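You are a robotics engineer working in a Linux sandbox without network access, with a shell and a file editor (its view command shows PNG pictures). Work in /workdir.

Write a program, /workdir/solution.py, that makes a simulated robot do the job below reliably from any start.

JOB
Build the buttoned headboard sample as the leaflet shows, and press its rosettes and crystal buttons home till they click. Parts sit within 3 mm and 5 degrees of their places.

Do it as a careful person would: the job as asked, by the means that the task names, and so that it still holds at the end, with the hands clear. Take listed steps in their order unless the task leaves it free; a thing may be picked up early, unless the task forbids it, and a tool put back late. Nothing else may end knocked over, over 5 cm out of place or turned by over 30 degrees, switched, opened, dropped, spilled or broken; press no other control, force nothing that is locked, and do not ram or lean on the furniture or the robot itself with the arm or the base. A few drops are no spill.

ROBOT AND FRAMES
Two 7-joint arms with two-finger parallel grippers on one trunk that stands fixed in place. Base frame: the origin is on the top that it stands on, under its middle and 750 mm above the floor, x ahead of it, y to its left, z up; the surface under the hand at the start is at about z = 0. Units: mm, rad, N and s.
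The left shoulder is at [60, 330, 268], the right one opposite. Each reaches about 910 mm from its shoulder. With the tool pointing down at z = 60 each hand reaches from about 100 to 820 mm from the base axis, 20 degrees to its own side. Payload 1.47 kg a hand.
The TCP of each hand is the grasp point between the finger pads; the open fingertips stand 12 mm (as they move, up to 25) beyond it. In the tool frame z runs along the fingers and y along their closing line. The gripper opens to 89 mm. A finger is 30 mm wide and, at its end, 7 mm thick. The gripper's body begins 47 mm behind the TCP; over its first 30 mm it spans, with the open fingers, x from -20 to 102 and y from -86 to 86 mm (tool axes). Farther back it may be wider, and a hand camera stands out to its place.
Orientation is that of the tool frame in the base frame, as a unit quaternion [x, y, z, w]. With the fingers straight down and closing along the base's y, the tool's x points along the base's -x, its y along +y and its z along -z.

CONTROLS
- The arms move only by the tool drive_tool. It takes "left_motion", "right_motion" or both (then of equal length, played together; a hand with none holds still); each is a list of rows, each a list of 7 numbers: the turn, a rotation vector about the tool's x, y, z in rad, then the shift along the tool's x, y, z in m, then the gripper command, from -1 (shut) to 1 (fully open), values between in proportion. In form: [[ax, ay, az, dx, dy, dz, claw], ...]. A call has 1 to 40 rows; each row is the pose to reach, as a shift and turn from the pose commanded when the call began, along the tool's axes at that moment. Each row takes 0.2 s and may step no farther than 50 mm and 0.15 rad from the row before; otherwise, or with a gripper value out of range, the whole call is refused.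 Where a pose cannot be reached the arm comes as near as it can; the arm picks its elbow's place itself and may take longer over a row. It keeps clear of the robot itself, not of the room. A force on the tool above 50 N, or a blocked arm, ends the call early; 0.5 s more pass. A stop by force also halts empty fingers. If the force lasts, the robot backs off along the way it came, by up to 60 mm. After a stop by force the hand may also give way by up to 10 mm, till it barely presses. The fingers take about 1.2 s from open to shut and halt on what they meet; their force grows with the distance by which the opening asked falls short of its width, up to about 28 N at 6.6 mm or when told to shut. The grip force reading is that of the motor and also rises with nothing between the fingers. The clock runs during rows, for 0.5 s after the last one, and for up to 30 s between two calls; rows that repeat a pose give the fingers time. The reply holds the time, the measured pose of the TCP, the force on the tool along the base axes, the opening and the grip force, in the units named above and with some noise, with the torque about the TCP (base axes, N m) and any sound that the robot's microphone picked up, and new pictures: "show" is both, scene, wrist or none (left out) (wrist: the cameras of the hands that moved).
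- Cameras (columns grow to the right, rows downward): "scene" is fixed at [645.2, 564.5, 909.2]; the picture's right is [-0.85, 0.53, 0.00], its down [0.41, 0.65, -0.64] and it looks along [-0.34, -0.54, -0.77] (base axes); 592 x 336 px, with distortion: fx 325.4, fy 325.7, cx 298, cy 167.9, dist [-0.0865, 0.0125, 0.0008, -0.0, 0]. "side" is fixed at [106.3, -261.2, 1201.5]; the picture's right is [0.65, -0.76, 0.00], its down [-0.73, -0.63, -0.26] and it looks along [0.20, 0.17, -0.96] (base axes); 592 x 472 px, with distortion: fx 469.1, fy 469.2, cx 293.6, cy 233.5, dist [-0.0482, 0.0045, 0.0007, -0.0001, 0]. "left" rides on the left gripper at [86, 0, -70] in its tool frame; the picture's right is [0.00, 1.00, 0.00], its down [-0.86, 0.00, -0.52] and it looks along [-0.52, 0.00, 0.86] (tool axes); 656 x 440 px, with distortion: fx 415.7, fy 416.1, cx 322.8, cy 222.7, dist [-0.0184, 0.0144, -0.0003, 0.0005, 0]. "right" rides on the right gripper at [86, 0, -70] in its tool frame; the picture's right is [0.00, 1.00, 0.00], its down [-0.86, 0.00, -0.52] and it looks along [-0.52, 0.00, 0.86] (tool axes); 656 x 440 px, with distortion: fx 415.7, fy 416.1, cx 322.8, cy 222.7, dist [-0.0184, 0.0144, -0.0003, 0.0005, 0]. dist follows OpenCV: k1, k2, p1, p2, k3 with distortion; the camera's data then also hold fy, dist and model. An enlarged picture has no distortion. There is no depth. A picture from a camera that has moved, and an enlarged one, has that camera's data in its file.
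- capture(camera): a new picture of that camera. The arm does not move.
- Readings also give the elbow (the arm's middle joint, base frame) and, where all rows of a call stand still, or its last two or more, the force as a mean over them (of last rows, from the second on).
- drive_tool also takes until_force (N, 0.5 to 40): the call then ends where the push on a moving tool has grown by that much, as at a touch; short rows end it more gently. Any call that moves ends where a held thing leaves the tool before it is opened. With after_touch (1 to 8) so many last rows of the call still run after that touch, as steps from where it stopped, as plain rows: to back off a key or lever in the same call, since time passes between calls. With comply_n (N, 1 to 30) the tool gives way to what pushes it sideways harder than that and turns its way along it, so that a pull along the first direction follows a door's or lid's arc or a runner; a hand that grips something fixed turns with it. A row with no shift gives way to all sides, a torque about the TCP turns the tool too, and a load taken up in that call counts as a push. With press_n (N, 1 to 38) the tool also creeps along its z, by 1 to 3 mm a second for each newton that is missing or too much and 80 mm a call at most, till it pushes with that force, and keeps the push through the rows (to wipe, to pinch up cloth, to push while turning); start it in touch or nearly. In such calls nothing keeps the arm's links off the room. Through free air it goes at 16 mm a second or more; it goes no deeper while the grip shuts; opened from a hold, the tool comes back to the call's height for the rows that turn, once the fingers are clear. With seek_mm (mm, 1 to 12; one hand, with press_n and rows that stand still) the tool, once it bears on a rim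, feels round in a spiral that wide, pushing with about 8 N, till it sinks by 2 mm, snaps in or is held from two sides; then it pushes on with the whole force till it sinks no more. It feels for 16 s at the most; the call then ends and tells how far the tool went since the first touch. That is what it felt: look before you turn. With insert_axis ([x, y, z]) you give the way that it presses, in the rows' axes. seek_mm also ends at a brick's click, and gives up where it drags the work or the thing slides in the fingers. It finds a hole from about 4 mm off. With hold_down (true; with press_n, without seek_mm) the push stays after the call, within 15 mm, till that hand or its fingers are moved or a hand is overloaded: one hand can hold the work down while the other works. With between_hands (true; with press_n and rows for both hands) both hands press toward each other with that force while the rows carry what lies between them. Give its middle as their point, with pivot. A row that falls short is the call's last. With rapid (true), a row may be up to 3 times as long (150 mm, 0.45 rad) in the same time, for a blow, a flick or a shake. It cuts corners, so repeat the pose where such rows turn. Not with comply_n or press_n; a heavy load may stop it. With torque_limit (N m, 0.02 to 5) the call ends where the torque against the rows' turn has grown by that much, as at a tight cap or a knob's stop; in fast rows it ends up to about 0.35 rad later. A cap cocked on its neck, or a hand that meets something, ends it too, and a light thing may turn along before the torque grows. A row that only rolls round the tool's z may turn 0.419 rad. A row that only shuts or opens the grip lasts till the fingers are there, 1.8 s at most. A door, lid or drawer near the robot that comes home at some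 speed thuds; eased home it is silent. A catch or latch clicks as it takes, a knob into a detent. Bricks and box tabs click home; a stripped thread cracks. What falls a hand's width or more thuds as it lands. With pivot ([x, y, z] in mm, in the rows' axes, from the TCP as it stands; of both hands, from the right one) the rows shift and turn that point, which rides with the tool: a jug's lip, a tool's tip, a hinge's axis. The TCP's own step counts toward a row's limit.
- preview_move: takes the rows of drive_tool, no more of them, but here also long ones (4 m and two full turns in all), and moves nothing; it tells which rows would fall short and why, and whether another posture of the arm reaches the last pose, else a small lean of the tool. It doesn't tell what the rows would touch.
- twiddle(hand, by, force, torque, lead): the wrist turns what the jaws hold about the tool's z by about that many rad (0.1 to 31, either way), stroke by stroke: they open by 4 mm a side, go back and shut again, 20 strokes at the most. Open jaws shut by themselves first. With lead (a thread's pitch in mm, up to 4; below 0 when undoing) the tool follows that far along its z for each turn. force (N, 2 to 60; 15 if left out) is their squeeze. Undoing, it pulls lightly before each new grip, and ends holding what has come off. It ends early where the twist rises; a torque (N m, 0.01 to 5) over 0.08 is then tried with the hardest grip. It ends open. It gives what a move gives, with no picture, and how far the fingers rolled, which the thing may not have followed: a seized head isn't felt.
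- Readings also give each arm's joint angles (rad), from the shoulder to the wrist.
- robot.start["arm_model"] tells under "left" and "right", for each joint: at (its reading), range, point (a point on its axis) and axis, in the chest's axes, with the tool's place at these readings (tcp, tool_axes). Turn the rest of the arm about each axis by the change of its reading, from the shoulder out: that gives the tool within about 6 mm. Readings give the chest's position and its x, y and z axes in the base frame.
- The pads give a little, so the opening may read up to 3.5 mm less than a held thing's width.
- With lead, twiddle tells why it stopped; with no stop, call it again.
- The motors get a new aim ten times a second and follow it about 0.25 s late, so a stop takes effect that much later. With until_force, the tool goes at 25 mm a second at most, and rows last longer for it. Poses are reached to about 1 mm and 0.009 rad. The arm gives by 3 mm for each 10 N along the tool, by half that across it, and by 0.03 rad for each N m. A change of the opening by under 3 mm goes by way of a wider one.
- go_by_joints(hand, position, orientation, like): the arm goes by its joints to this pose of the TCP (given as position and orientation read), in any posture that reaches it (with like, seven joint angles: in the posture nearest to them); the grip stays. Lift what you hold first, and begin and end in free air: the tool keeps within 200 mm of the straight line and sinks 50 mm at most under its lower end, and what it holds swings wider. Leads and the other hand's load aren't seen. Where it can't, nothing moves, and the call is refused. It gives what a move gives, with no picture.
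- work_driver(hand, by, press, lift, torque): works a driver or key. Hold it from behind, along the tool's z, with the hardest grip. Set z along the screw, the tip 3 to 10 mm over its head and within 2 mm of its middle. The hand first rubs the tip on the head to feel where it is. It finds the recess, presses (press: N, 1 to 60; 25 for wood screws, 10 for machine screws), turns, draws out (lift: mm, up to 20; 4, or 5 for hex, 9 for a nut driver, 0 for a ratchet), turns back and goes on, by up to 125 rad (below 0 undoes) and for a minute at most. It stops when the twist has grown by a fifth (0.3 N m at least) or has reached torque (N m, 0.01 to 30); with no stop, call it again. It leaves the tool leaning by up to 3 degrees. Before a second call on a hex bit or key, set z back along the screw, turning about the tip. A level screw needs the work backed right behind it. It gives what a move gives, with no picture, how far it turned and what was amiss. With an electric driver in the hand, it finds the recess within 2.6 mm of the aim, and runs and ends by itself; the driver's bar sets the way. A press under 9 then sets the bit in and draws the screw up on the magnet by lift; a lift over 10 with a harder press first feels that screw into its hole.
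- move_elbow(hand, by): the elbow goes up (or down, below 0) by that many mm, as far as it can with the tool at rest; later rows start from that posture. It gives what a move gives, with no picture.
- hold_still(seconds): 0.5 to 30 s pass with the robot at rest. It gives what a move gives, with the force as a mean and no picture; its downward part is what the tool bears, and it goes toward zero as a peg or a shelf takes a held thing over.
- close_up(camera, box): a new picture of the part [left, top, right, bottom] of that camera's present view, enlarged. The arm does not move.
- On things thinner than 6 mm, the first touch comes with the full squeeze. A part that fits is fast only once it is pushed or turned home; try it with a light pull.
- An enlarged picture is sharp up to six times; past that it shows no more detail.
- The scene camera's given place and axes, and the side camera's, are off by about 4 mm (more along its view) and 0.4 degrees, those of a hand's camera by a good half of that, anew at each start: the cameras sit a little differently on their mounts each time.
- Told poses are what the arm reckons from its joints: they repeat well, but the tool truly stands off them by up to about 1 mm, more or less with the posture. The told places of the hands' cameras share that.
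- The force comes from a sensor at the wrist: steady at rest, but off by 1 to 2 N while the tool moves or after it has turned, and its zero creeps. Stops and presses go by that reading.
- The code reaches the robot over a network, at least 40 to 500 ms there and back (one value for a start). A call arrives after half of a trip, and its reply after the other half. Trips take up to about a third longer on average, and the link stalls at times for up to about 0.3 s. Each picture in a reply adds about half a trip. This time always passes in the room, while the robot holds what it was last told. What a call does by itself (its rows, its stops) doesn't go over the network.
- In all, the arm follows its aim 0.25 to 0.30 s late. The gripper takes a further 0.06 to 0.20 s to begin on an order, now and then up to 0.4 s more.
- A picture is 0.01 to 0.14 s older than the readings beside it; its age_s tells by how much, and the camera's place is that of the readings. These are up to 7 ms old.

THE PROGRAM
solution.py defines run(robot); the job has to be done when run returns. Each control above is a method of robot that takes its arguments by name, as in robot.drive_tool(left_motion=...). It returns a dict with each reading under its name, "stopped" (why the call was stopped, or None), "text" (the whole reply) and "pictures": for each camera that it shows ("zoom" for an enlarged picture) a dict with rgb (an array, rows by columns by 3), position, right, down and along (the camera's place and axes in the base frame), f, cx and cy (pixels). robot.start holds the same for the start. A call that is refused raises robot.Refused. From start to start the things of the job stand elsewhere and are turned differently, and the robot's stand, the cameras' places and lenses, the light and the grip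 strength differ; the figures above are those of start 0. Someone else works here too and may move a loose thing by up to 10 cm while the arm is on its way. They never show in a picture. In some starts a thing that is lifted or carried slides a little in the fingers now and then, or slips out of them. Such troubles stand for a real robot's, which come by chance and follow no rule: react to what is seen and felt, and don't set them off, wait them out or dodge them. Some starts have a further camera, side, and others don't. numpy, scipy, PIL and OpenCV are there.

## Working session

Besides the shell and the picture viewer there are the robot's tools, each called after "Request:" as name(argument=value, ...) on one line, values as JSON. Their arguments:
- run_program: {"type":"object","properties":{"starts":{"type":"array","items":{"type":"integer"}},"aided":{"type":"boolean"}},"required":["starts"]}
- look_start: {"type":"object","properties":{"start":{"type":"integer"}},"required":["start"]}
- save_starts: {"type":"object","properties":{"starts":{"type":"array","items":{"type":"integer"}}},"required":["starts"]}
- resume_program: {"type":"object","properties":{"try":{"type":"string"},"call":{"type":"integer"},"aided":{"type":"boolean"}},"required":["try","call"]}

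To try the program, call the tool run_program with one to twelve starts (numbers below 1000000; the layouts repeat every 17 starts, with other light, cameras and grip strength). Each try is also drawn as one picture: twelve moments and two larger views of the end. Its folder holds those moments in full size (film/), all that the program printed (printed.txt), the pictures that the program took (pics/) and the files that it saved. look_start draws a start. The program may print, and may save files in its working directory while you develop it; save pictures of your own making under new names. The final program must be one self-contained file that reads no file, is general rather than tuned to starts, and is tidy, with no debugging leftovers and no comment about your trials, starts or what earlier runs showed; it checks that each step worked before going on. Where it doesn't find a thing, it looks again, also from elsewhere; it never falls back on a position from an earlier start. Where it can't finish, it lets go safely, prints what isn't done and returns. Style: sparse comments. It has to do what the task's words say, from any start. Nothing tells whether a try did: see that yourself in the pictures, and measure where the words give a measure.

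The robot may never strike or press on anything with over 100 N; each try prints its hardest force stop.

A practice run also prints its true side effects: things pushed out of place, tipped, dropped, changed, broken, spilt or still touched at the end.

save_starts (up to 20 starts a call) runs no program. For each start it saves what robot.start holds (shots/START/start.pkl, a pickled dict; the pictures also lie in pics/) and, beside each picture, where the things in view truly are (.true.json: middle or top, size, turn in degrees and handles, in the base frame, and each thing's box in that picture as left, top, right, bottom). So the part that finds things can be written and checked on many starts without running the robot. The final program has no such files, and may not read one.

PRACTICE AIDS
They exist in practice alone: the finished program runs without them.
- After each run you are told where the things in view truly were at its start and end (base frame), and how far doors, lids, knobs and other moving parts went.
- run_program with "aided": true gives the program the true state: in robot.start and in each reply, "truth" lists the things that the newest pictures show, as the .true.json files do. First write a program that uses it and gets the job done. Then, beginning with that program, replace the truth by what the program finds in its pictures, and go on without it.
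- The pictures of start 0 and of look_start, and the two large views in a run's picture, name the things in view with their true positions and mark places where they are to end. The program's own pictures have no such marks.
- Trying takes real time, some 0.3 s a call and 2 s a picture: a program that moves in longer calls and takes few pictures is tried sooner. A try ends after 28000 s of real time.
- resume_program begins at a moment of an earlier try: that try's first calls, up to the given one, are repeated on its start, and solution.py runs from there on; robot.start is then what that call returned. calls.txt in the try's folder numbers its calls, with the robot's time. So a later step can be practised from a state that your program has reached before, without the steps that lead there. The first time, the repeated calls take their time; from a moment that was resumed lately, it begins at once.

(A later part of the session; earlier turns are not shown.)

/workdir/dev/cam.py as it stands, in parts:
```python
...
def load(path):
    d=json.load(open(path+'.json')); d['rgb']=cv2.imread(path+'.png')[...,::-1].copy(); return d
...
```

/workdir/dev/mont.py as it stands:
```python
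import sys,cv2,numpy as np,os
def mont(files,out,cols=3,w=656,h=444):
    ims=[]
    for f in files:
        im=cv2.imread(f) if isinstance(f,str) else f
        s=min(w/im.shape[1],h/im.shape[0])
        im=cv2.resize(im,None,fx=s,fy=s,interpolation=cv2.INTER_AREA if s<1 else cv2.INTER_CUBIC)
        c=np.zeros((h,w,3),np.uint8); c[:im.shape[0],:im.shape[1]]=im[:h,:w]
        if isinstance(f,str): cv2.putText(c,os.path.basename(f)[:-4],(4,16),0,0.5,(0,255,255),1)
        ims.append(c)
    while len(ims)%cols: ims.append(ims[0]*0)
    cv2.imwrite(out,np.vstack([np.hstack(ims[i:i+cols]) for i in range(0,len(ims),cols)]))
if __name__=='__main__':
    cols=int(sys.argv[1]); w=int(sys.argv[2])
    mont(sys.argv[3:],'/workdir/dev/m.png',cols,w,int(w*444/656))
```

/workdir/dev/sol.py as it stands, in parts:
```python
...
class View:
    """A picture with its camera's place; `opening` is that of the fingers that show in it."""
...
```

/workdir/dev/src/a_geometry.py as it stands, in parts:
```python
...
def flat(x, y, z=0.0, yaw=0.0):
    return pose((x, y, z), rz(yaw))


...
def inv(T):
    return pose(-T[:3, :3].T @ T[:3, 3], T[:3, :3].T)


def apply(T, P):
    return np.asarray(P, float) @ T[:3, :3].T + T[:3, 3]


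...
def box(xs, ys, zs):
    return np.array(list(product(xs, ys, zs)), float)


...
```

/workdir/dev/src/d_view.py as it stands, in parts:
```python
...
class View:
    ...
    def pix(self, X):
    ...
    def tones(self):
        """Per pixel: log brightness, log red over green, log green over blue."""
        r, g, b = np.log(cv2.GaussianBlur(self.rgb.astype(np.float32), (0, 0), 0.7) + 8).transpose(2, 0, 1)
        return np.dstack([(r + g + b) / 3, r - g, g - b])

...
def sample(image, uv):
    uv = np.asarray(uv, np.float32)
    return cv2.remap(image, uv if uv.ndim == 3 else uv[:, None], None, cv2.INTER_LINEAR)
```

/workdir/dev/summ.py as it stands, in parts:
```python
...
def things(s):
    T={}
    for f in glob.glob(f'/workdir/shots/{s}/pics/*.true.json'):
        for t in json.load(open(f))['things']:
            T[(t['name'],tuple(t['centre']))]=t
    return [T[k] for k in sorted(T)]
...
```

```bash
cd /workdir; ls runs/009_start2 runs/009_start2/film; cat dev/head.py; cat dev/cam.py; cat dev/summ.py
```

```text
runs/009_start2:
calls.txt
film
film.png
pics
printed.txt
solution.py
truth.pkl

runs/009_start2/film:
00_0s.png
01_7s.png
02_13s.png
03_20s.png
04_29s.png
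05_40s.png
06_47s.png
07_53s.png
08_61s.png
09_70s.png
10_78s.png
11_78s.png
import numpy as np
from scipy.spatial.transform import Rotation as Rot
UPPER = np.array([52.5, 0, 293.0]); FORE = np.array([-77.5, 0, 342.5]); HAND = np.array([-76.0, 0, 246.8])
FLIP = np.diag([-1.0, -1.0, 1.0])
LOW = np.array([-3.054, -2.024, -3.054, -0.052, -3.054, -1.658, -3.054]); HIGH = np.array([3.054, 2.059, 3.054, 3.159, 3.054, 3.106, 3.054])
def rz(a):
    a = np.asarray(a, float); c, s, o = np.cos(a), np.sin(a), np.zeros(a.shape)
    return np.stack([c, -s, o, s, c, o, o, o, o + 1], -1).reshape(a.shape + (3, 3))
def ry(a):
    a = np.asarray(a, float); c, s, o = np.cos(a), np.sin(a), np.zeros(a.shape)
    return np.stack([c, o, s, o, o + 1, o, -s, o, c], -1).reshape(a.shape + (3, 3))
def wrap(a): return (a + np.pi) % (2 * np.pi) - np.pi
class Kin:
    def __init__(s, side):
        s.S = np.array([60.0, 330.0 if side == 'left' else -330.0, 268.0])
        k = -1.0 if side == 'left' else 1.0
        s.sign = np.array([k, 1, k, 1, k, 1, k])
    def fk(s, q):
        q = np.asarray(q) * s.sign
        R3 = rz(q[..., 0]) @ ry(q[..., 1]) @ rz(q[..., 2]); R4 = R3 @ ry(q[..., 3])
        R6 = R4 @ rz(q[..., 4]) @ ry(q[..., 5])
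        E = s.S + R3 @ UPPER; W = E + R4 @ FORE
        return W + R6 @ HAND, R6 @ rz(q[..., 6]) @ FLIP, E, W
    def ik(s, p, R, q7=np.radians(np.arange(-174, 175, 3.0))):
        R6 = R @ FLIP @ rz(-q7)
        W = p - s.S - R6 @ HAND
        a, b = np.linalg.norm(UPPER), np.linalg.norm(FORE)
        with np.errstate(invalid='ignore'):
            q4 = np.arccos(((W * W).sum(1) - a * a - b * b) / (2 * a * b)) + np.arctan2(UPPER[0], UPPER[2]) - np.arctan2(FORE[0], FORE[2])
            w4 = ry(-q4) @ UPPER + FORE
            w6 = np.einsum('nji,nj->ni', R6, W)
            half = np.arcsin(-w6[:, 1] / w4[:, 0])
        out = []
        for q5 in (half, wrap(np.pi - half)):
            q6 = wrap(np.arctan2(np.cos(q5) * w4[:, 0], w4[:, 2]) - np.arctan2(w6[:, 0], w6[:, 2]))
            R3 = R6 @ ry(-q6) @ rz(-q5) @ ry(-q4)
            for k in (1, -1):
                q2 = k * np.arccos(np.clip(R3[:, 2, 2], -1, 1))
                q1 = np.arctan2(k * R3[:, 1, 2], k * R3[:, 0, 2]); q3 = np.arctan2(k * R3[:, 2, 1], -k * R3[:, 2, 0])
                out.append(np.stack([q1, q2, q3, q4, q5, q6, q7], 1))
        q = np.vstack(out) * s.sign
        return q[((q > LOW) & (q < HIGH)).all(1)]
def down(yaw=0.0, tilt=0.0):
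    return rz(yaw) @ ry(-tilt) @ np.diag([-1.0, 1.0, -1.0])
import numpy as np, cv2, pickle
from scipy.spatial.transform import Rotation as Rot


class Arm:
    def __init__(s, robot, name):
        s.r=robot; s.n=name
        s.p=np.array(robot.start[name+'_position'],float)
        s.R=Rot.from_quat(robot.start[name+'_orientation']).as_matrix()
        s.g=1.0
    def rows(s, way, step=45, turn=0.14):
        rows=[]; p0,R0=s.p,s.R
        for p,R,g in way:
            p=np.array(p,float)
            rv=Rot.from_matrix(R0.T@R).as_rotvec()
            n=max(1,int(np.ceil(max(np.linalg.norm(p-p0)/step,np.linalg.norm(rv)/turn))))
            for i in range(1,n+1):
                pi=p0+(p-p0)*i/n; Ri=R0@Rot.from_rotvec(rv*i/n).as_matrix()
                rows.append([*Rot.from_matrix(s.R.T@Ri).as_rotvec(),*(s.R.T@(pi-s.p)/1000),g])
            p0,R0=p,R
        return [[float(v) for v in r] for r in rows]
    def go(s, p, R=None, g=None, step=45, **kw):
        R=s.R if R is None else R
        g=s.g if g is None else g
        rows=s.rows([(p,R,g)],step)
        o=s.r.drive_tool(**{s.n+'_motion':rows},**kw)
        s.p=np.array(p,float); s.R=R; s.g=g
        print(s.n,np.round(p),'->',o[s.n+'_position'],o['stopped'],o['clock'])
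        return o
np.set_printoptions(precision=2,suppress=True,linewidth=150)
n=np.nan
def joints(A,p,Rm,like,quiet=False):
    Q=Kin(A.n).ik(np.array(p,float),Rm)
    if not len(Q): print('no ik',p); return None
    like=np.array(like,float); m=~np.isnan(like)
    q=Q[np.abs(Q[:,m]-like[m]).sum(1).argmin()]
    try:
        o=A.r.go_by_joints(hand=A.n,position=[float(v) for v in p],orientation=[float(v) for v in Rot.from_matrix(Rm).as_quat()],like=[float(v) for v in q])
    except A.r.Refused as e:
        print('REFUSED',np.array(p),q,e); return None
    A.p=np.array(p,float);A.R=Rm
    if not quiet: print('joints',np.array(p),q,'->',np.array(o[A.n+'_joint angles']),o['clock'],o['stopped'])
    return o
def tip(w):
    y=35.465-(89-w)/2; return 12+np.sqrt(55**2-y*y)-42.04
def claw(w): return float(np.clip(w/89*2-1,-1,1))
def note(A,o,tag=''):
    A.p=np.array(o[A.n+'_position'],float)
    extra=[l for l in o['text'].split('\n') if not l.startswith(('left','right','chest','clock'))]
    print(tag,o['clock'],A.p,'F',np.array(o[A.n+'_ft_force']),'open',o[A.n+'_opening'],o[A.n+'_finger_force'],(o['stopped'] or '')[:60],[e[:200] for e in extra if not e.startswith('stopped in')] or '')
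    return o
def mv(A,p,g=None,step=45,tag='',pad=0,**kw):
    A.g=A.g if g is None else g
    rows=A.rows([(p,A.R,A.g)],step); rows+=[rows[-1]]*pad
    return note(A,A.r.drive_tool(**{A.n+'_motion':rows},**kw),tag)
def grip(A,g,tag='grip',**kw):
    A.g=g; return note(A,A.r.drive_tool(**{A.n+'_motion':[[0,0,0,0,0,0,g]]},**kw),tag)
def fly(A,p,yaw,like=(n,n,0,n,0,n,n)):
    o=joints(A,p,down(yaw),like,quiet=True); A.p=np.array(o[A.n+'_position'],float)
B=np.array([479.1,-82.85]); BY=0.0108
def on(x,y,z): return np.array([*(B+rz(BY)[:2,:2]@[x,y]),z])
up=np.array([0,0,1.0])
def settle(A,p,k=3,tag='settle'):
    for i in range(k):
        o=A.r.drive_tool(**{A.n+'_motion':[[0,0,0,*map(float,A.R.T@(p-A.p)/1000),A.g]]})
        A.p=np.array(o[A.n+'_position'],float); print('  ',tag,A.p-p,np.array(Rot.from_matrix(Rot.from_quat(o[A.n+'_orientation']).as_matrix()@A.R.T).as_rotvec())*1000)
def zoom(robot,h,P,half):
    c=robot.capture(camera=h)['pictures'][h]
    for X in P:
        d=np.array(X,float)-c['position']; z=d@c['along']
        u=c['cx']+c['f']*(d@c['right'])/z; v=c['cy']+c['f']*(d@c['down'])/z
        try: robot.close_up(camera=h,box=[int(u-half*1.5),int(v-half),int(u+half*1.5),int(v+half)])
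        except robot.Refused as e: print(e)
import numpy as np, cv2, json
np.set_printoptions(precision=2,suppress=True,linewidth=170)
class View:
    def __init__(s, pic):
        s.rgb=pic['rgb']; s.p=np.array(pic['position'],float)
        u,_,vt=np.linalg.svd(np.stack([pic['right'],pic['down'],pic['along']],1)); s.R=u@vt
        s.f=np.array([pic['f'],pic.get('fy',pic['f'])]); s.c=np.array([pic['cx'],pic['cy']])
        s.dist=np.array(pic.get('dist',np.zeros(5)),float)
    def warp(s,n):
        k1,k2,p1,p2,k3=s.dist; x,y=n[...,0],n[...,1]; r=np.minimum(x*x+y*y,2.0)
        g=1+r*(k1+r*(k2+r*k3))
        return np.stack([x*g+2*p1*x*y+p2*(r+2*x*x),y*g+p1*(r+2*y*y)+2*p2*x*y],-1)
    def pix(s,X):
        d=(np.asarray(X,float)-s.p)@s.R
        return s.warp(d[...,:2]/np.maximum(d[...,2:],1))*s.f+s.c
    def ray(s,uv):
        m=(np.asarray(uv,float)-s.c)/s.f; n=m.copy()
        for _ in range(6): n=n+m-s.warp(n)
        return np.concatenate([n,np.ones(n.shape[:-1]+(1,))],-1)@s.R.T
    def on(s,uv,z):
        d=s.ray(uv); return s.p+d*((z-s.p[2])/d[...,2:])
def load(path):
    d=json.load(open(path+'.json')); d['rgb']=cv2.imread(path+'.png')[...,::-1].copy(); return d
def blobs(v,rmin=2,rmax=70):
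    g=cv2.cvtColor(v.rgb,cv2.COLOR_RGB2GRAY).astype(np.float32)
    k=int(rmax)|1
    bg=cv2.morphologyEx(g,cv2.MORPH_CLOSE,cv2.getStructuringElement(cv2.MORPH_ELLIPSE,(k,k)))
    m=(g<0.62*bg).astype(np.uint8); out=[]
    for c in cv2.findContours(m,cv2.RETR_EXTERNAL,cv2.CHAIN_APPROX_NONE)[0]:
        if len(c)<10: continue
        e=cv2.fitEllipse(c); a=cv2.contourArea(c)
        if abs(a/(np.pi*e[1][0]*e[1][1]/4+1e-6)-1)<0.1 and e[1][0]>0.4*e[1][1]: out.append((np.array(e[0]),max(e[1])+1))
    return out
import json,glob,pickle,sys
def things(s):
    T={}
    for f in glob.glob(f'/workdir/shots/{s}/pics/*.true.json'):
        for t in json.load(open(f))['things']:
            T[(t['name'],tuple(t['centre']))]=t
    return [T[k] for k in sorted(T)]
if __name__=='__main__':
  for s in range(17):
    st=pickle.load(open(f'shots/{s}/start.pkl','rb'))
    print('==',s,list(st['pictures']),st['left_position'],st['right_position'],st['chest position'],st['pictures']['scene']['position'])
    last=None
    for t in things(s):
        if t['name']!=last: print('\n  ',t['name'],t['size'],end=': ')
        last=t['name']
        print([int(c) for c in t['centre']],int(t['yaw']),t['tilt'] or '',end='; ')
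    print()
```

```bash
cd /workdir; python3 - <<'E'
import json,glob,numpy as np
np.set_printoptions(precision=1,suppress=True)
for s in (2,7):
    print('start',s)
    for f in sorted(glob.glob(f'runs/009_start{s}/pics/*.json')):
        if 'true' in f: continue
        d=json.load(open(f))
        if 'left' in f or 'right' in f:
            print(f.split('/')[-1],np.array(d['position']),np.array(d['along']))
E
cat runs/009_start7/calls.txt | tr '\n' ';'
```

```text
start 2
000_left.json [-18.4 730.2 317.6] [ 0.5  0.  -0.9]
000_right.json [374.6  51.8 342.1] [ 0.5  0.  -0.9]
005_left.json [335.    0.7 370. ] [-0.5  0.  -0.9]
008_left.json [371.  335.6 370.4] [-0.1 -0.5 -0.9]
010_left.json [404.  314.1 370.2] [ 0.1 -0.5 -0.9]
013_left.json [519.4 244.6 369.7] [-0.   0.5 -0.9]
015_left.json [525.8 365.8 370.1] [-0.1  0.5 -0.9]
018_left.json [372.7 558.9 370. ] [ 0.5 -0.  -0.9]
020_left.json [-14.6 751.8 369.7] [ 0.4 -0.3 -0.9]
022_left.json [-121.2  718.7  370.3] [ 0.5 -0.1 -0.9]
025_left.json [256.4 238.2 260.3] [ 0.5  0.  -0.9]
027_left.json [488.3 238.1 260. ] [-0.5  0.  -0.9]
030_left.json [372.2 122.2 260.2] [ 0.   0.5 -0.9]
034_right.json [372.5 -99.5 369.8] [ 0.5  0.  -0.9]
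036_right.json [ 446.2 -330.   370.5] [-0.5  0.  -0.9]
039_right.json [ 422.  -471.5  369.9] [ 0.5  0.1 -0.9]
041_right.json [ 366.9 -725.7  368.9] [ 0.1  0.5 -0.9]
043_right.json [ 313.1 -727.2  380.8] [-0.1  0.4 -0.9]
046_right.json [257.4 238.8 260.2] [ 0.5 -0.  -0.9]
048_right.json [489.2 238.6 260.2] [-0.5 -0.  -0.9]
051_right.json [372.6 121.8 260.1] [ 0.   0.5 -0.9]
start 7
000_left.json [-16.8 730.2 381.8] [ 0.5 -0.  -0.9]
000_right.json [376.4  10.2 355.8] [ 0.5 -0.  -0.9]
005_left.json [335.9   0.6 370.5] [-0.5  0.  -0.9]
008_left.json [372.2 335.5 370. ] [-0.1 -0.5 -0.9]
010_left.json [405.8 314.3 370.4] [ 0.1 -0.5 -0.9]
013_left.json [520.8 244.3 369.7] [-0.   0.5 -0.9]
015_left.json [527.2 366.9 369.9] [-0.1  0.5 -0.9]
018_left.json [373.4 560.4 370.6] [ 0.5 -0.  -0.9]
020_left.json [-13.5 753.1 370.2] [ 0.4 -0.3 -0.9]
023_left.json [-119.8  719.6  369.9] [ 0.5 -0.1 -0.9]
026_left.json [334.6 282.  260. ] [ 0.5  0.  -0.9]
028_left.json [566.4 282.6 259.8] [-0.5 -0.  -0.9]
031_left.json [450.6 166.  259.7] [ 0.   0.5 -0.9]
035_right.json [373.8 -99.7 370. ] [ 0.5 -0.  -0.9]
038_right.json [ 444.7 -330.4  370.9] [-0.5  0.  -0.9]
040_right.json [ 421.4 -471.4  370.5] [ 0.5  0.1 -0.9]
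043_right.json [ 365.9 -725.6  369.1] [ 0.1  0.5 -0.9]
045_right.json [ 315.4 -728.6  379.2] [-0.   0.4 -0.9]
048_right.json [283.8 282.3 260.2] [ 0.5 -0.  -0.9]
051_right.json [449.7 116.4 260.6] [-0.   0.5 -0.9]
053_right.json [367.2 138.7 260.2] [ 0.3  0.4 -0.9]
1 2.2 s drive_tool;2 7.2 s go_by_joints;3 11.3 s go_by_joints;4 11.7 s capture;5 13.8 s go_by_joints;6 14.2 s capture;7 16.0 s go_by_joints;8 16.4 s capture;9 21.7 s go_by_joints;10 22.0 s capture;11 23.5 s go_by_joints;12 23.9 s capture;13 29.8 s go_by_joints;14 30.1 s capture;15 33.1 s go_by_joints;16 33.4 s capture;17 35.7 s go_by_joints;18 36.1 s capture;19 42.5 s go_by_joints;20 42.8 s capture;21 47.3 s go_by_joints;22 47.6 s capture;23 50.5 s go_by_joints;24 50.9 s capture;25 54.3 s go_by_joints;26 57.3 s go_by_joints;27 57.6 s capture;28 62.6 s go_by_joints;29 62.9 s capture;30 67.1 s go_by_joints;31 67.4 s capture;32 70.4 s go_by_joints;33 70.7 s capture;34 72.5 s go_by_joints;35 72.8 s capture;36 77.3 s go_by_joints;37 77.6 s capture;38 83.9 s go_by_joints;39 84.3 s capture;40 86.5 s go_by_joints;41 86.8 s capture;
```

View /workdir/runs/009_start2/film.png

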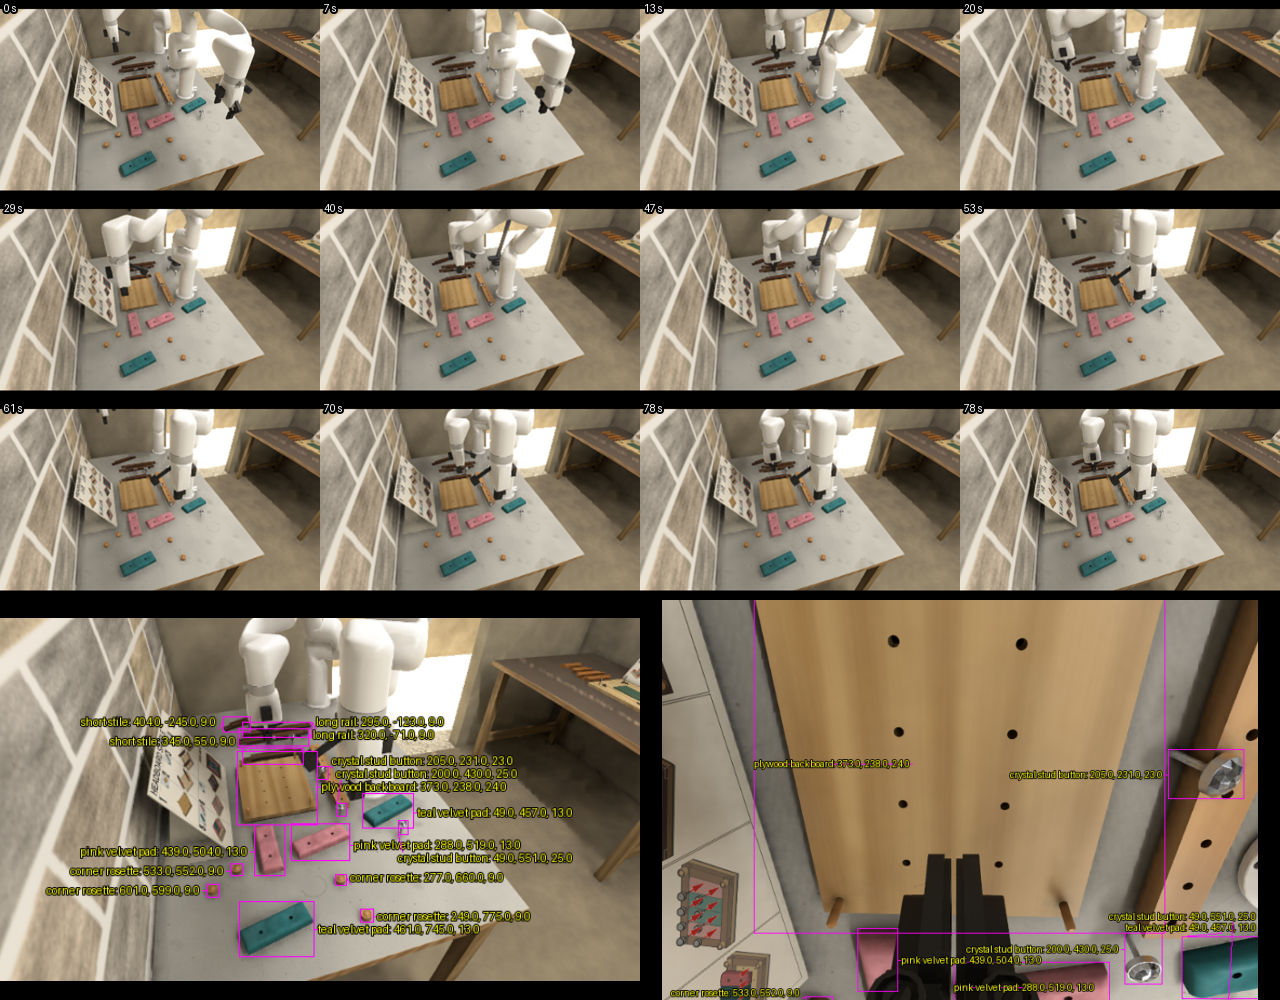

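```bash
cd /workdir; python3 dev/mont.py 2 640 runs/009_start2/pics/039_right.png runs/009_start2/pics/041_right.png runs/009_start2/pics/043_right.png runs/009_start2/pics/000_scene.png runs/009_start2/pics/000_side.png runs/009_start7/pics/000_scene.png; ls runs/009_start2/pics | head -20; python3 dev/summ.py | grep -E "==|backboard"
```

```text
000_left.json
000_left.png
000_right.json
000_right.png
000_scene.json
000_scene.png
000_side.json
000_side.png
005_left.json
005_left.png
008_left.json
008_left.png
010_left.json
010_left.png
013_left.json
013_left.png
015_left.json
015_left.png
018_left.json
018_left.png
== 0 ['scene', 'right', 'left', 'side'] [379.3, 97.2, 340.1] [373.6, -273.4, 349.2] [-0.1, 0.1, 268.1] [645.2 564.5 909.2]
   plywood backboard [290.0, 230.0, 47.0]: [479, -83, 24] -89 ; 
== 1 ['scene', 'right', 'left', 'side'] [427.5, 177.6, 243.1] [432.3, -164.7, 247.7] [0.0, -0.2, 268.0] [ 459.9 1090.  1122.7]
   plywood backboard [290.0, 230.0, 47.0]: [465, -7, 24] -84 ; 
== 2 ['scene', 'right', 'left', 'side'] [68.1, 730.4, 247.0] [459.8, 51.7, 271.8] [0.2, -0.2, 268.0] [ 462.8 1147.9  758.2]
   plywood backboard [290.0, 230.0, 47.0]: [373, 238, 24] -91 ; 
== 3 ['scene', 'right', 'left', 'side'] [210.1, 700.7, 289.4] [549.5, -330.3, 216.1] [0.1, -0.1, 268.1] [-159.9 -549.2 1316.6]
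   plywood backboard [290.0, 230.0, 47.0]: [390, 145, 24] -88 ; 
== 4 ['scene', 'right', 'left', 'side'] [580.6, 287.5, 243.5] [363.5, -146.4, 340.0] [0.1, -0.0, 268.2] [ 204.2 -811.2  667.3]
   plywood backboard [290.0, 230.0, 47.0]: [454, 7, 24] -95 ; 
== 5 ['scene', 'right', 'left', 'side'] [409.5, 216.3, 329.6] [353.9, -166.2, 336.3] [0.0, -0.1, 268.1] [ 458.5 1037.1 1162.6]
   plywood backboard [290.0, 230.0, 47.0]: [454, 3, 24] -92 ; 
== 6 ['scene', 'right', 'left', 'side'] [401.5, 230.3, 292.8] [447.9, -117.6, 283.4] [0.1, -0.0, 268.0] [  98.4 -874.4  729.1]
   plywood backboard [290.0, 230.0, 47.0]: [468, 5, 24] -95 ; 
== 7 ['scene', 'right', 'left', 'side'] [68.2, 730.1, 311.6] [462.5, 10.5, 285.7] [0.1, 0.0, 267.9] [509.1 915.1 975.6]
   plywood backboard [290.0, 230.0, 47.0]: [450, 282, 24] -90 ; 
== 8 ['scene', 'right', 'left', 'side'] [389.7, 32.9, 284.9] [354.2, -298.3, 328.3] [0.1, 0.2, 268.0] [119.6 786.9 748.8]
   plywood backboard [290.0, 230.0, 47.0]: [442, -106, 24] -91 ; 
== 9 ['scene', 'right', 'left', 'side'] [365.1, 141.2, 325.9] [414.8, -205.8, 316.3] [0.1, -0.1, 268.1] [194.8 858.5 744.1]
   plywood backboard [290.0, 230.0, 47.0]: [456, -2, 24] -86 ; 
== 10 ['scene', 'right', 'left', 'side'] [435.2, 157.4, 282.0] [426.4, -180.4, 246.9] [0.2, -0.1, 267.9] [ 720.9 1104.   969.1]
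   plywood backboard [290.0, 230.0, 47.0]: [467, 9, 24] -85 ; 
== 11 ['scene', 'right', 'left', 'side'] [349.0, 394.7, 340.0] [389.8, 39.6, 307.7] [0.1, -0.0, 268.0] [-32.1 935.7 778.6]
   plywood backboard [290.0, 230.0, 47.0]: [448, 198, 24] -92 ; 
== 12 ['scene', 'right', 'left', 'side'] [363.2, 146.0, 328.1] [364.2, -144.0, 331.4] [0.1, -0.1, 267.9] [671.5 768.3 731.2]
   plywood backboard [290.0, 230.0, 47.0]: [465, -6, 24] -85 ; 
== 13 ['scene', 'right', 'left', 'side'] [483.4, 297.2, 260.6] [446.3, -122.6, 286.9] [-0.0, 0.0, 268.0] [ 213.7 -689.2  833.2]
   plywood backboard [290.0, 230.0, 47.0]: [449, 22, 24] -86 ; 
== 14 ['scene', 'right', 'left', 'side'] [365.9, 139.1, 317.9] [433.1, -162.8, 250.4] [-0.0, 0.0, 267.8] [136.  826.3 781.2]
   plywood backboard [290.0, 230.0, 47.0]: [449, -1, 24] -83 ; 
== 15 ['scene', 'right', 'left', 'side'] [366.5, 138.8, 331.6] [419.6, -195.0, 302.9] [-0.1, 0.2, 267.9] [355.1 762.7 857.1]
   plywood backboard [290.0, 230.0, 47.0]: [402, -45, 24] -91 ; 
== 16 ['scene', 'right', 'left', 'side'] [448.0, 278.5, 252.7] [485.5, -117.0, 279.8] [0.1, 0.0, 267.8] [ 352.  1275.5  992.8]
   plywood backboard [290.0, 230.0, 47.0]: [443, 87, 24] -87 ; 
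```

View /workdir/dev/m.png

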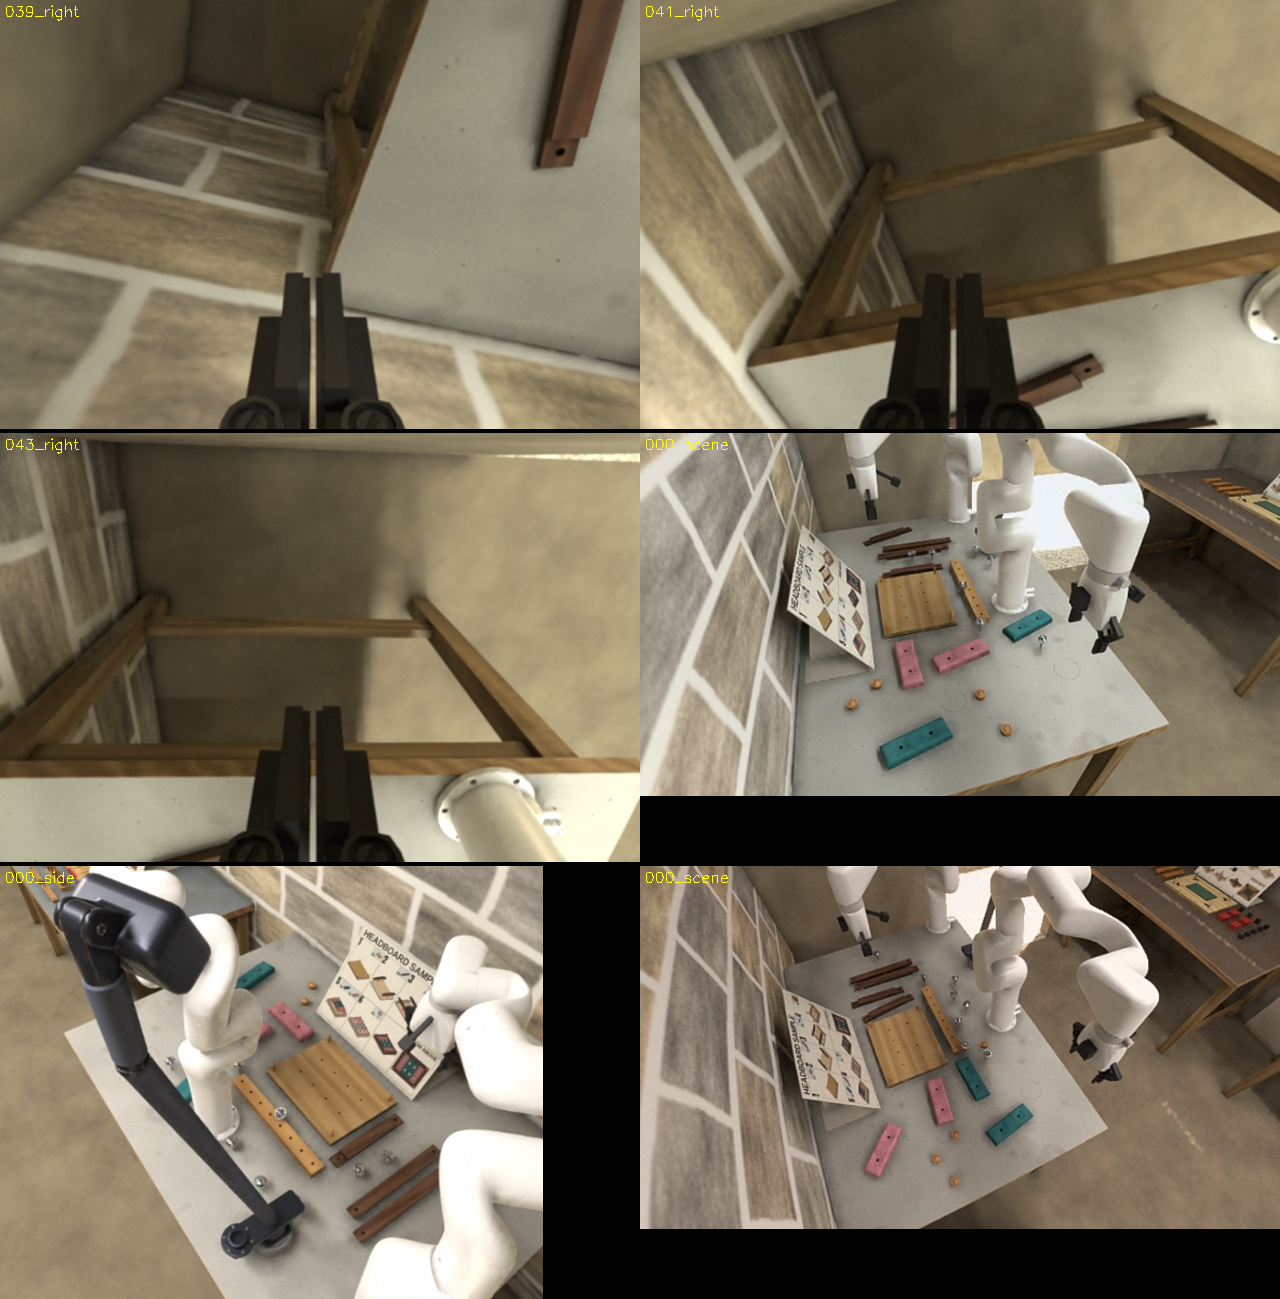

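```bash
cd /workdir
cat dev/build.sh; cat > dev/data.py <<'E'
import glob,json,pickle,sys,cv2,numpy as np
sys.path.insert(0,'/workdir/dev')
from sol import *
from summ import things
np.set_printoptions(precision=2,suppress=True,linewidth=170)
KIND={'plywood backboard':'board','short stile':'stile','long rail':'rail','pink velvet pad':'pink pad','teal velvet pad':'teal pad','corner rosette':'rosette','crystal stud button':'button'}
def load(path):
    d=json.load(open(path+'.json')); d['rgb']=cv2.imread(path+'.png')[...,::-1].copy(); return d
def views(run,opening=2.2):
    out=[]
    for f in sorted(glob.glob(f'/workdir/runs/{run}/pics/*.png')):
        n=f.split('/')[-1]
        if n.startswith('000') or not ('left' in n or 'right' in n): continue
        v=View(load(f[:-4]),opening=opening); v.name=n[:-4]; v.hand=n[4:-4]; out.append(v)
    return out
def truth(s):
    out=[]
    for t in things(s%17):
        k=KIND.get(t['name'])
        if k is None: print('unknown',t['name']); continue
        c=t['centre']; out.append((k,np.array(c,float),t['yaw'],t['tilt'],t['size']))
    return out
E
bash dev/build.sh; python3 - <<'E'
import sys; sys.path.insert(0,'/workdir/dev')
from data import *
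for t in truth(0): print(t)
import matplotlib
E
```

```text
#!/bin/bash
# build.sh [extra files...] : solution.py = src/*.py + extras
cd /workdir; cat dev/src/*.py > dev/sol.py; cat dev/sol.py "$@" > solution.py
('rosette', array([222., 374.,   9.]), -35.0, 0, [28.0, 28.0, 18.0])
('rosette', array([367., 300.,   9.]), -26.0, 0, [28.0, 28.0, 18.0])
('rosette', array([450., 320.,   9.]), 154.0, 0, [28.0, 28.0, 18.0])
('rosette', array([633., 211.,   9.]), -122.0, 0, [28.0, 28.0, 18.0])
('button', array([161., -13.,  25.]), 102.0, 0, [30.0, 29.0, 49.0])
('button', array([ 184., -280.,   25.]), -139.0, 0, [30.0, 29.0, 49.0])
('button', array([265.,  74.,  25.]), 54.0, 0, [30.0, 29.0, 49.0])
('rail', array([ 434., -528.,    9.]), -171.0, 0, [290.0, 32.0, 18.0])
('rail', array([ 436., -424.,    9.]), -1.0, 0, [290.0, 32.0, 18.0])
('pink pad', array([347., 173.,  13.]), -5.0, 0, [56.0, 164.0, 25.0])
('pink pad', array([552., 171.,  13.]), 2.0, 0, [56.0, 164.0, 25.0])
('board', array([479., -83.,  24.]), -89.0, 0, [290.0, 230.0, 47.0])
('stile', array([ 427., -358.,    9.]), 9.0, 0, [230.0, 32.0, 18.0])
('stile', array([ 442., -285.,    9.]), -3.0, 0, [230.0, 32.0, 18.0])
('teal pad', array([258., 198.,  13.]), -2.0, 0, [56.0, 164.0, 25.0])
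('teal pad', array([444., 176.,  13.]), -4.0, 0, [56.0, 164.0, 25.0])Traceback (most recent call last):
  File "<stdin>", line 4, in <module>
ModuleNotFoundError: No module named 'matplotlib'
```

```bash
cd /workdir; cat > dev/t1.py <<'E'
from data import *
rows={}
for s in range(9):
    V=views(f'009_start{s}')
    for v in V:
        t=v.tones
        for k,c,yaw,tilt,size in truth(s):
            if k=='button': continue
            T=flat(c[0],c[1],0,np.radians(yaw))
            P=apply(T,box(np.linspace(-.3,.3,5)*size[0],np.linspace(-.3,.3,5)*size[1],[18 if 'pad' not in k else 23]))
            uv=v.pix(P)
            if sample(v.clear,uv).min()<1 or apply(inv(v.T),P)[:,2].min()<50: continue
            m=np.median(sample(t,uv)[:,0],0)
            rows.setdefault(k,[]).append((s,*m))
        G=box(np.arange(0,700,10.),np.arange(-380,600,10.),[0]); uv=v.pix(G); ok=sample(v.clear,uv)[:,0]>0.99
        if ok.sum()>300:
            x=sample(t,uv[ok])[:,0]; x=x[(np.abs(x[:,1])<.12)&(np.abs(x[:,2])<.25)]
            if len(x)>100: rows.setdefault('table',[]).append((s,*np.median(x,0)))
for k,r in rows.items():
    r=np.array(r); print(k)
    for s in range(9):
        x=r[r[:,0]==s][:,1:]
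        if len(x): print('  ',s,len(x),np.percentile(x,[0,50,100],axis=0).T.ravel())
E
cd dev; python3 t1.py
```

```text
teal pad
   0 5 [ 4.46  4.51  4.54 -0.66 -0.65 -0.63 -0.05 -0.05 -0.04]
   1 2 [ 4.28  4.31  4.34 -0.6  -0.6  -0.6   0.05  0.05  0.05]
   2 4 [ 4.5   4.67  4.76 -0.64 -0.63 -0.6  -0.    0.    0.01]
   3 4 [ 4.1   4.26  4.52 -0.6  -0.58 -0.57  0.    0.01  0.02]
   4 3 [ 4.34  4.44  4.46 -0.6  -0.6  -0.6   0.03  0.04  0.04]
   5 3 [ 4.27  4.28  4.29 -0.67 -0.66 -0.66  0.01  0.01  0.01]
   6 1 [ 4.66  4.66  4.66 -0.64 -0.64 -0.64  0.01  0.01  0.01]
   7 4 [ 4.19  4.25  4.32 -0.62 -0.59 -0.56 -0.03 -0.02 -0.02]
   8 5 [ 4.36  4.43  4.51 -0.63 -0.62 -0.62 -0.03 -0.03 -0.02]
table
   0 19 [4.76 4.9  5.03 0.02 0.03 0.04 0.02 0.03 0.04]
   1 19 [4.83 4.92 5.02 0.04 0.05 0.06 0.12 0.13 0.15]
   2 19 [4.91 5.06 5.17 0.01 0.02 0.03 0.07 0.09 0.14]
   3 19 [4.57 4.78 5.49 0.03 0.06 0.07 0.08 0.09 0.11]
   4 19 [4.74 4.9  5.02 0.03 0.06 0.07 0.1  0.11 0.12]
   5 19 [ 4.66  4.81  4.96 -0.04  0.01  0.02  0.05  0.08  0.09]
   6 19 [5.   5.12 5.26 0.03 0.03 0.06 0.07 0.08 0.1 ]
   7 19 [4.57 4.74 4.88 0.05 0.06 0.06 0.05 0.06 0.08]
   8 19 [4.76 4.92 5.08 0.02 0.04 0.05 0.04 0.05 0.06]
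rosette
   0 8 [4.54 4.68 4.73 0.27 0.3  0.33 0.31 0.4  0.42]
   1 10 [4.46 4.64 4.76 0.29 0.32 0.36 0.42 0.48 0.51]
   2 10 [4.82 4.89 5.03 0.23 0.27 0.28 0.34 0.42 0.44]
   3 13 [4.21 4.47 4.78 0.27 0.31 0.35 0.27 0.39 0.47]
   4 12 [4.45 4.69 4.82 0.26 0.33 0.36 0.35 0.46 0.49]
   5 9 [4.33 4.54 4.63 0.25 0.27 0.31 0.39 0.42 0.44]
   6 11 [4.63 4.86 5.   0.27 0.28 0.32 0.39 0.43 0.46]
   7 9 [4.34 4.51 4.82 0.21 0.3  0.34 0.22 0.37 0.4 ]
   8 9 [4.49 4.72 4.78 0.3  0.32 0.34 0.38 0.4  0.41]
pink pad
   0 4 [ 4.94  4.99  5.04  0.39  0.4   0.4  -0.08 -0.08 -0.07]
   1 1 [4.99 4.99 4.99 0.43 0.43 0.43 0.03 0.03 0.03]
   2 4 [ 4.98  5.07  5.16  0.37  0.38  0.4  -0.03 -0.02 -0.02]
   3 4 [ 4.58  4.69  4.8   0.46  0.46  0.47 -0.02 -0.02 -0.01]
   4 1 [4.83 4.83 4.83 0.44 0.44 0.44 0.01 0.01 0.01]
   5 2 [ 4.73  4.74  4.75  0.4   0.4   0.4  -0.02 -0.02 -0.02]
   6 3 [ 5.13  5.13  5.2   0.38  0.39  0.39 -0.03 -0.02 -0.02]
   7 4 [ 4.55  4.65  4.75  0.44  0.44  0.45 -0.05 -0.05 -0.05]
   8 3 [ 4.81  4.9   5.03  0.41  0.41  0.43 -0.06 -0.06 -0.05]
board
   0 2 [4.82 4.84 4.86 0.21 0.21 0.21 0.36 0.37 0.37]
   1 1 [4.93 4.93 4.93 0.23 0.23 0.23 0.47 0.47 0.47]
   4 1 [4.99 4.99 4.99 0.24 0.24 0.24 0.45 0.45 0.45]
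   5 1 [4.78 4.78 4.78 0.19 0.19 0.19 0.42 0.42 0.42]
   6 1 [5.06 5.06 5.06 0.21 0.21 0.21 0.41 0.41 0.41]
rail
   0 3 [4.04 4.11 4.12 0.32 0.33 0.33 0.22 0.22 0.23]
   1 3 [4.13 4.25 4.45 0.23 0.32 0.33 0.18 0.33 0.33]
   2 3 [4.29 4.31 4.65 0.2  0.32 0.32 0.19 0.28 0.3 ]
   4 2 [4.03 4.03 4.04 0.31 0.32 0.32 0.3  0.3  0.3 ]
   5 2 [4.51 4.59 4.67 0.17 0.17 0.18 0.14 0.14 0.14]
   6 2 [4.32 4.39 4.45 0.19 0.27 0.35 0.13 0.21 0.29]
   8 3 [3.93 4.03 4.12 0.31 0.33 0.33 0.21 0.25 0.25]
stile
   0 2 [4.08 4.13 4.18 0.31 0.32 0.32 0.21 0.22 0.23]
   2 3 [4.37 4.43 4.51 0.28 0.28 0.32 0.21 0.27 0.27]
   4 2 [4.05 4.1  4.16 0.31 0.32 0.33 0.26 0.29 0.31]
   5 3 [3.95 4.01 4.08 0.25 0.26 0.27 0.23 0.25 0.26]
   7 4 [3.84 3.88 4.07 0.34 0.4  0.4  0.25 0.31 0.31]
   8 4 [3.92 4.02 4.11 0.31 0.32 0.36 0.22 0.23 0.29]
```

```bash
cd /workdir; cat > dev/t2.py <<'E'
from data import *
s=int(sys.argv[1])
V=views(f'009_start{s}')
xs=np.arange(820,-80,-2.);ys=np.arange(900,-720,-2.)
X,Y=np.meshgrid(xs,ys,indexing='ij')
def mosaic(z,fn):
    acc=0;w=0;st=[]
    for v in V:
        uv=v.pix(np.dstack([X,Y,np.full_like(X,z)]))
        ok=sample(v.clear,uv)>0.99
        d=np.linalg.norm(np.dstack([X,Y,X*0])-v.T[:3,3],axis=2)
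        ok&=(d<650)&(apply(inv(v.T),np.dstack([X,Y,X*0]))[...,2]>50)
        a=sample(fn(v),uv).astype(np.float32); a[~ok]=np.nan; st.append(a)
    return np.nanmedian(st,0)
import warnings; warnings.simplefilter('ignore')
a=mosaic(15,lambda v:v.rgb)
def tex(v):
    g=v.tones[...,0]; e=np.abs(cv2.GaussianBlur(g,(0,0),.7)-cv2.GaussianBlur(g,(0,0),2.5))
    return cv2.GaussianBlur(e,(0,0),2)*2500
b=mosaic(45,tex)
out=np.vstack([np.nan_to_num(a),np.repeat(np.nan_to_num(b)[...,None],3,2)]).clip(0,255).astype(np.uint8)
cv2.imwrite('m.png',cv2.resize(out[...,::-1],None,fx=1.4,fy=1.4))
E
cd dev; python3 t2.py 3
```

```text
(no output)
```

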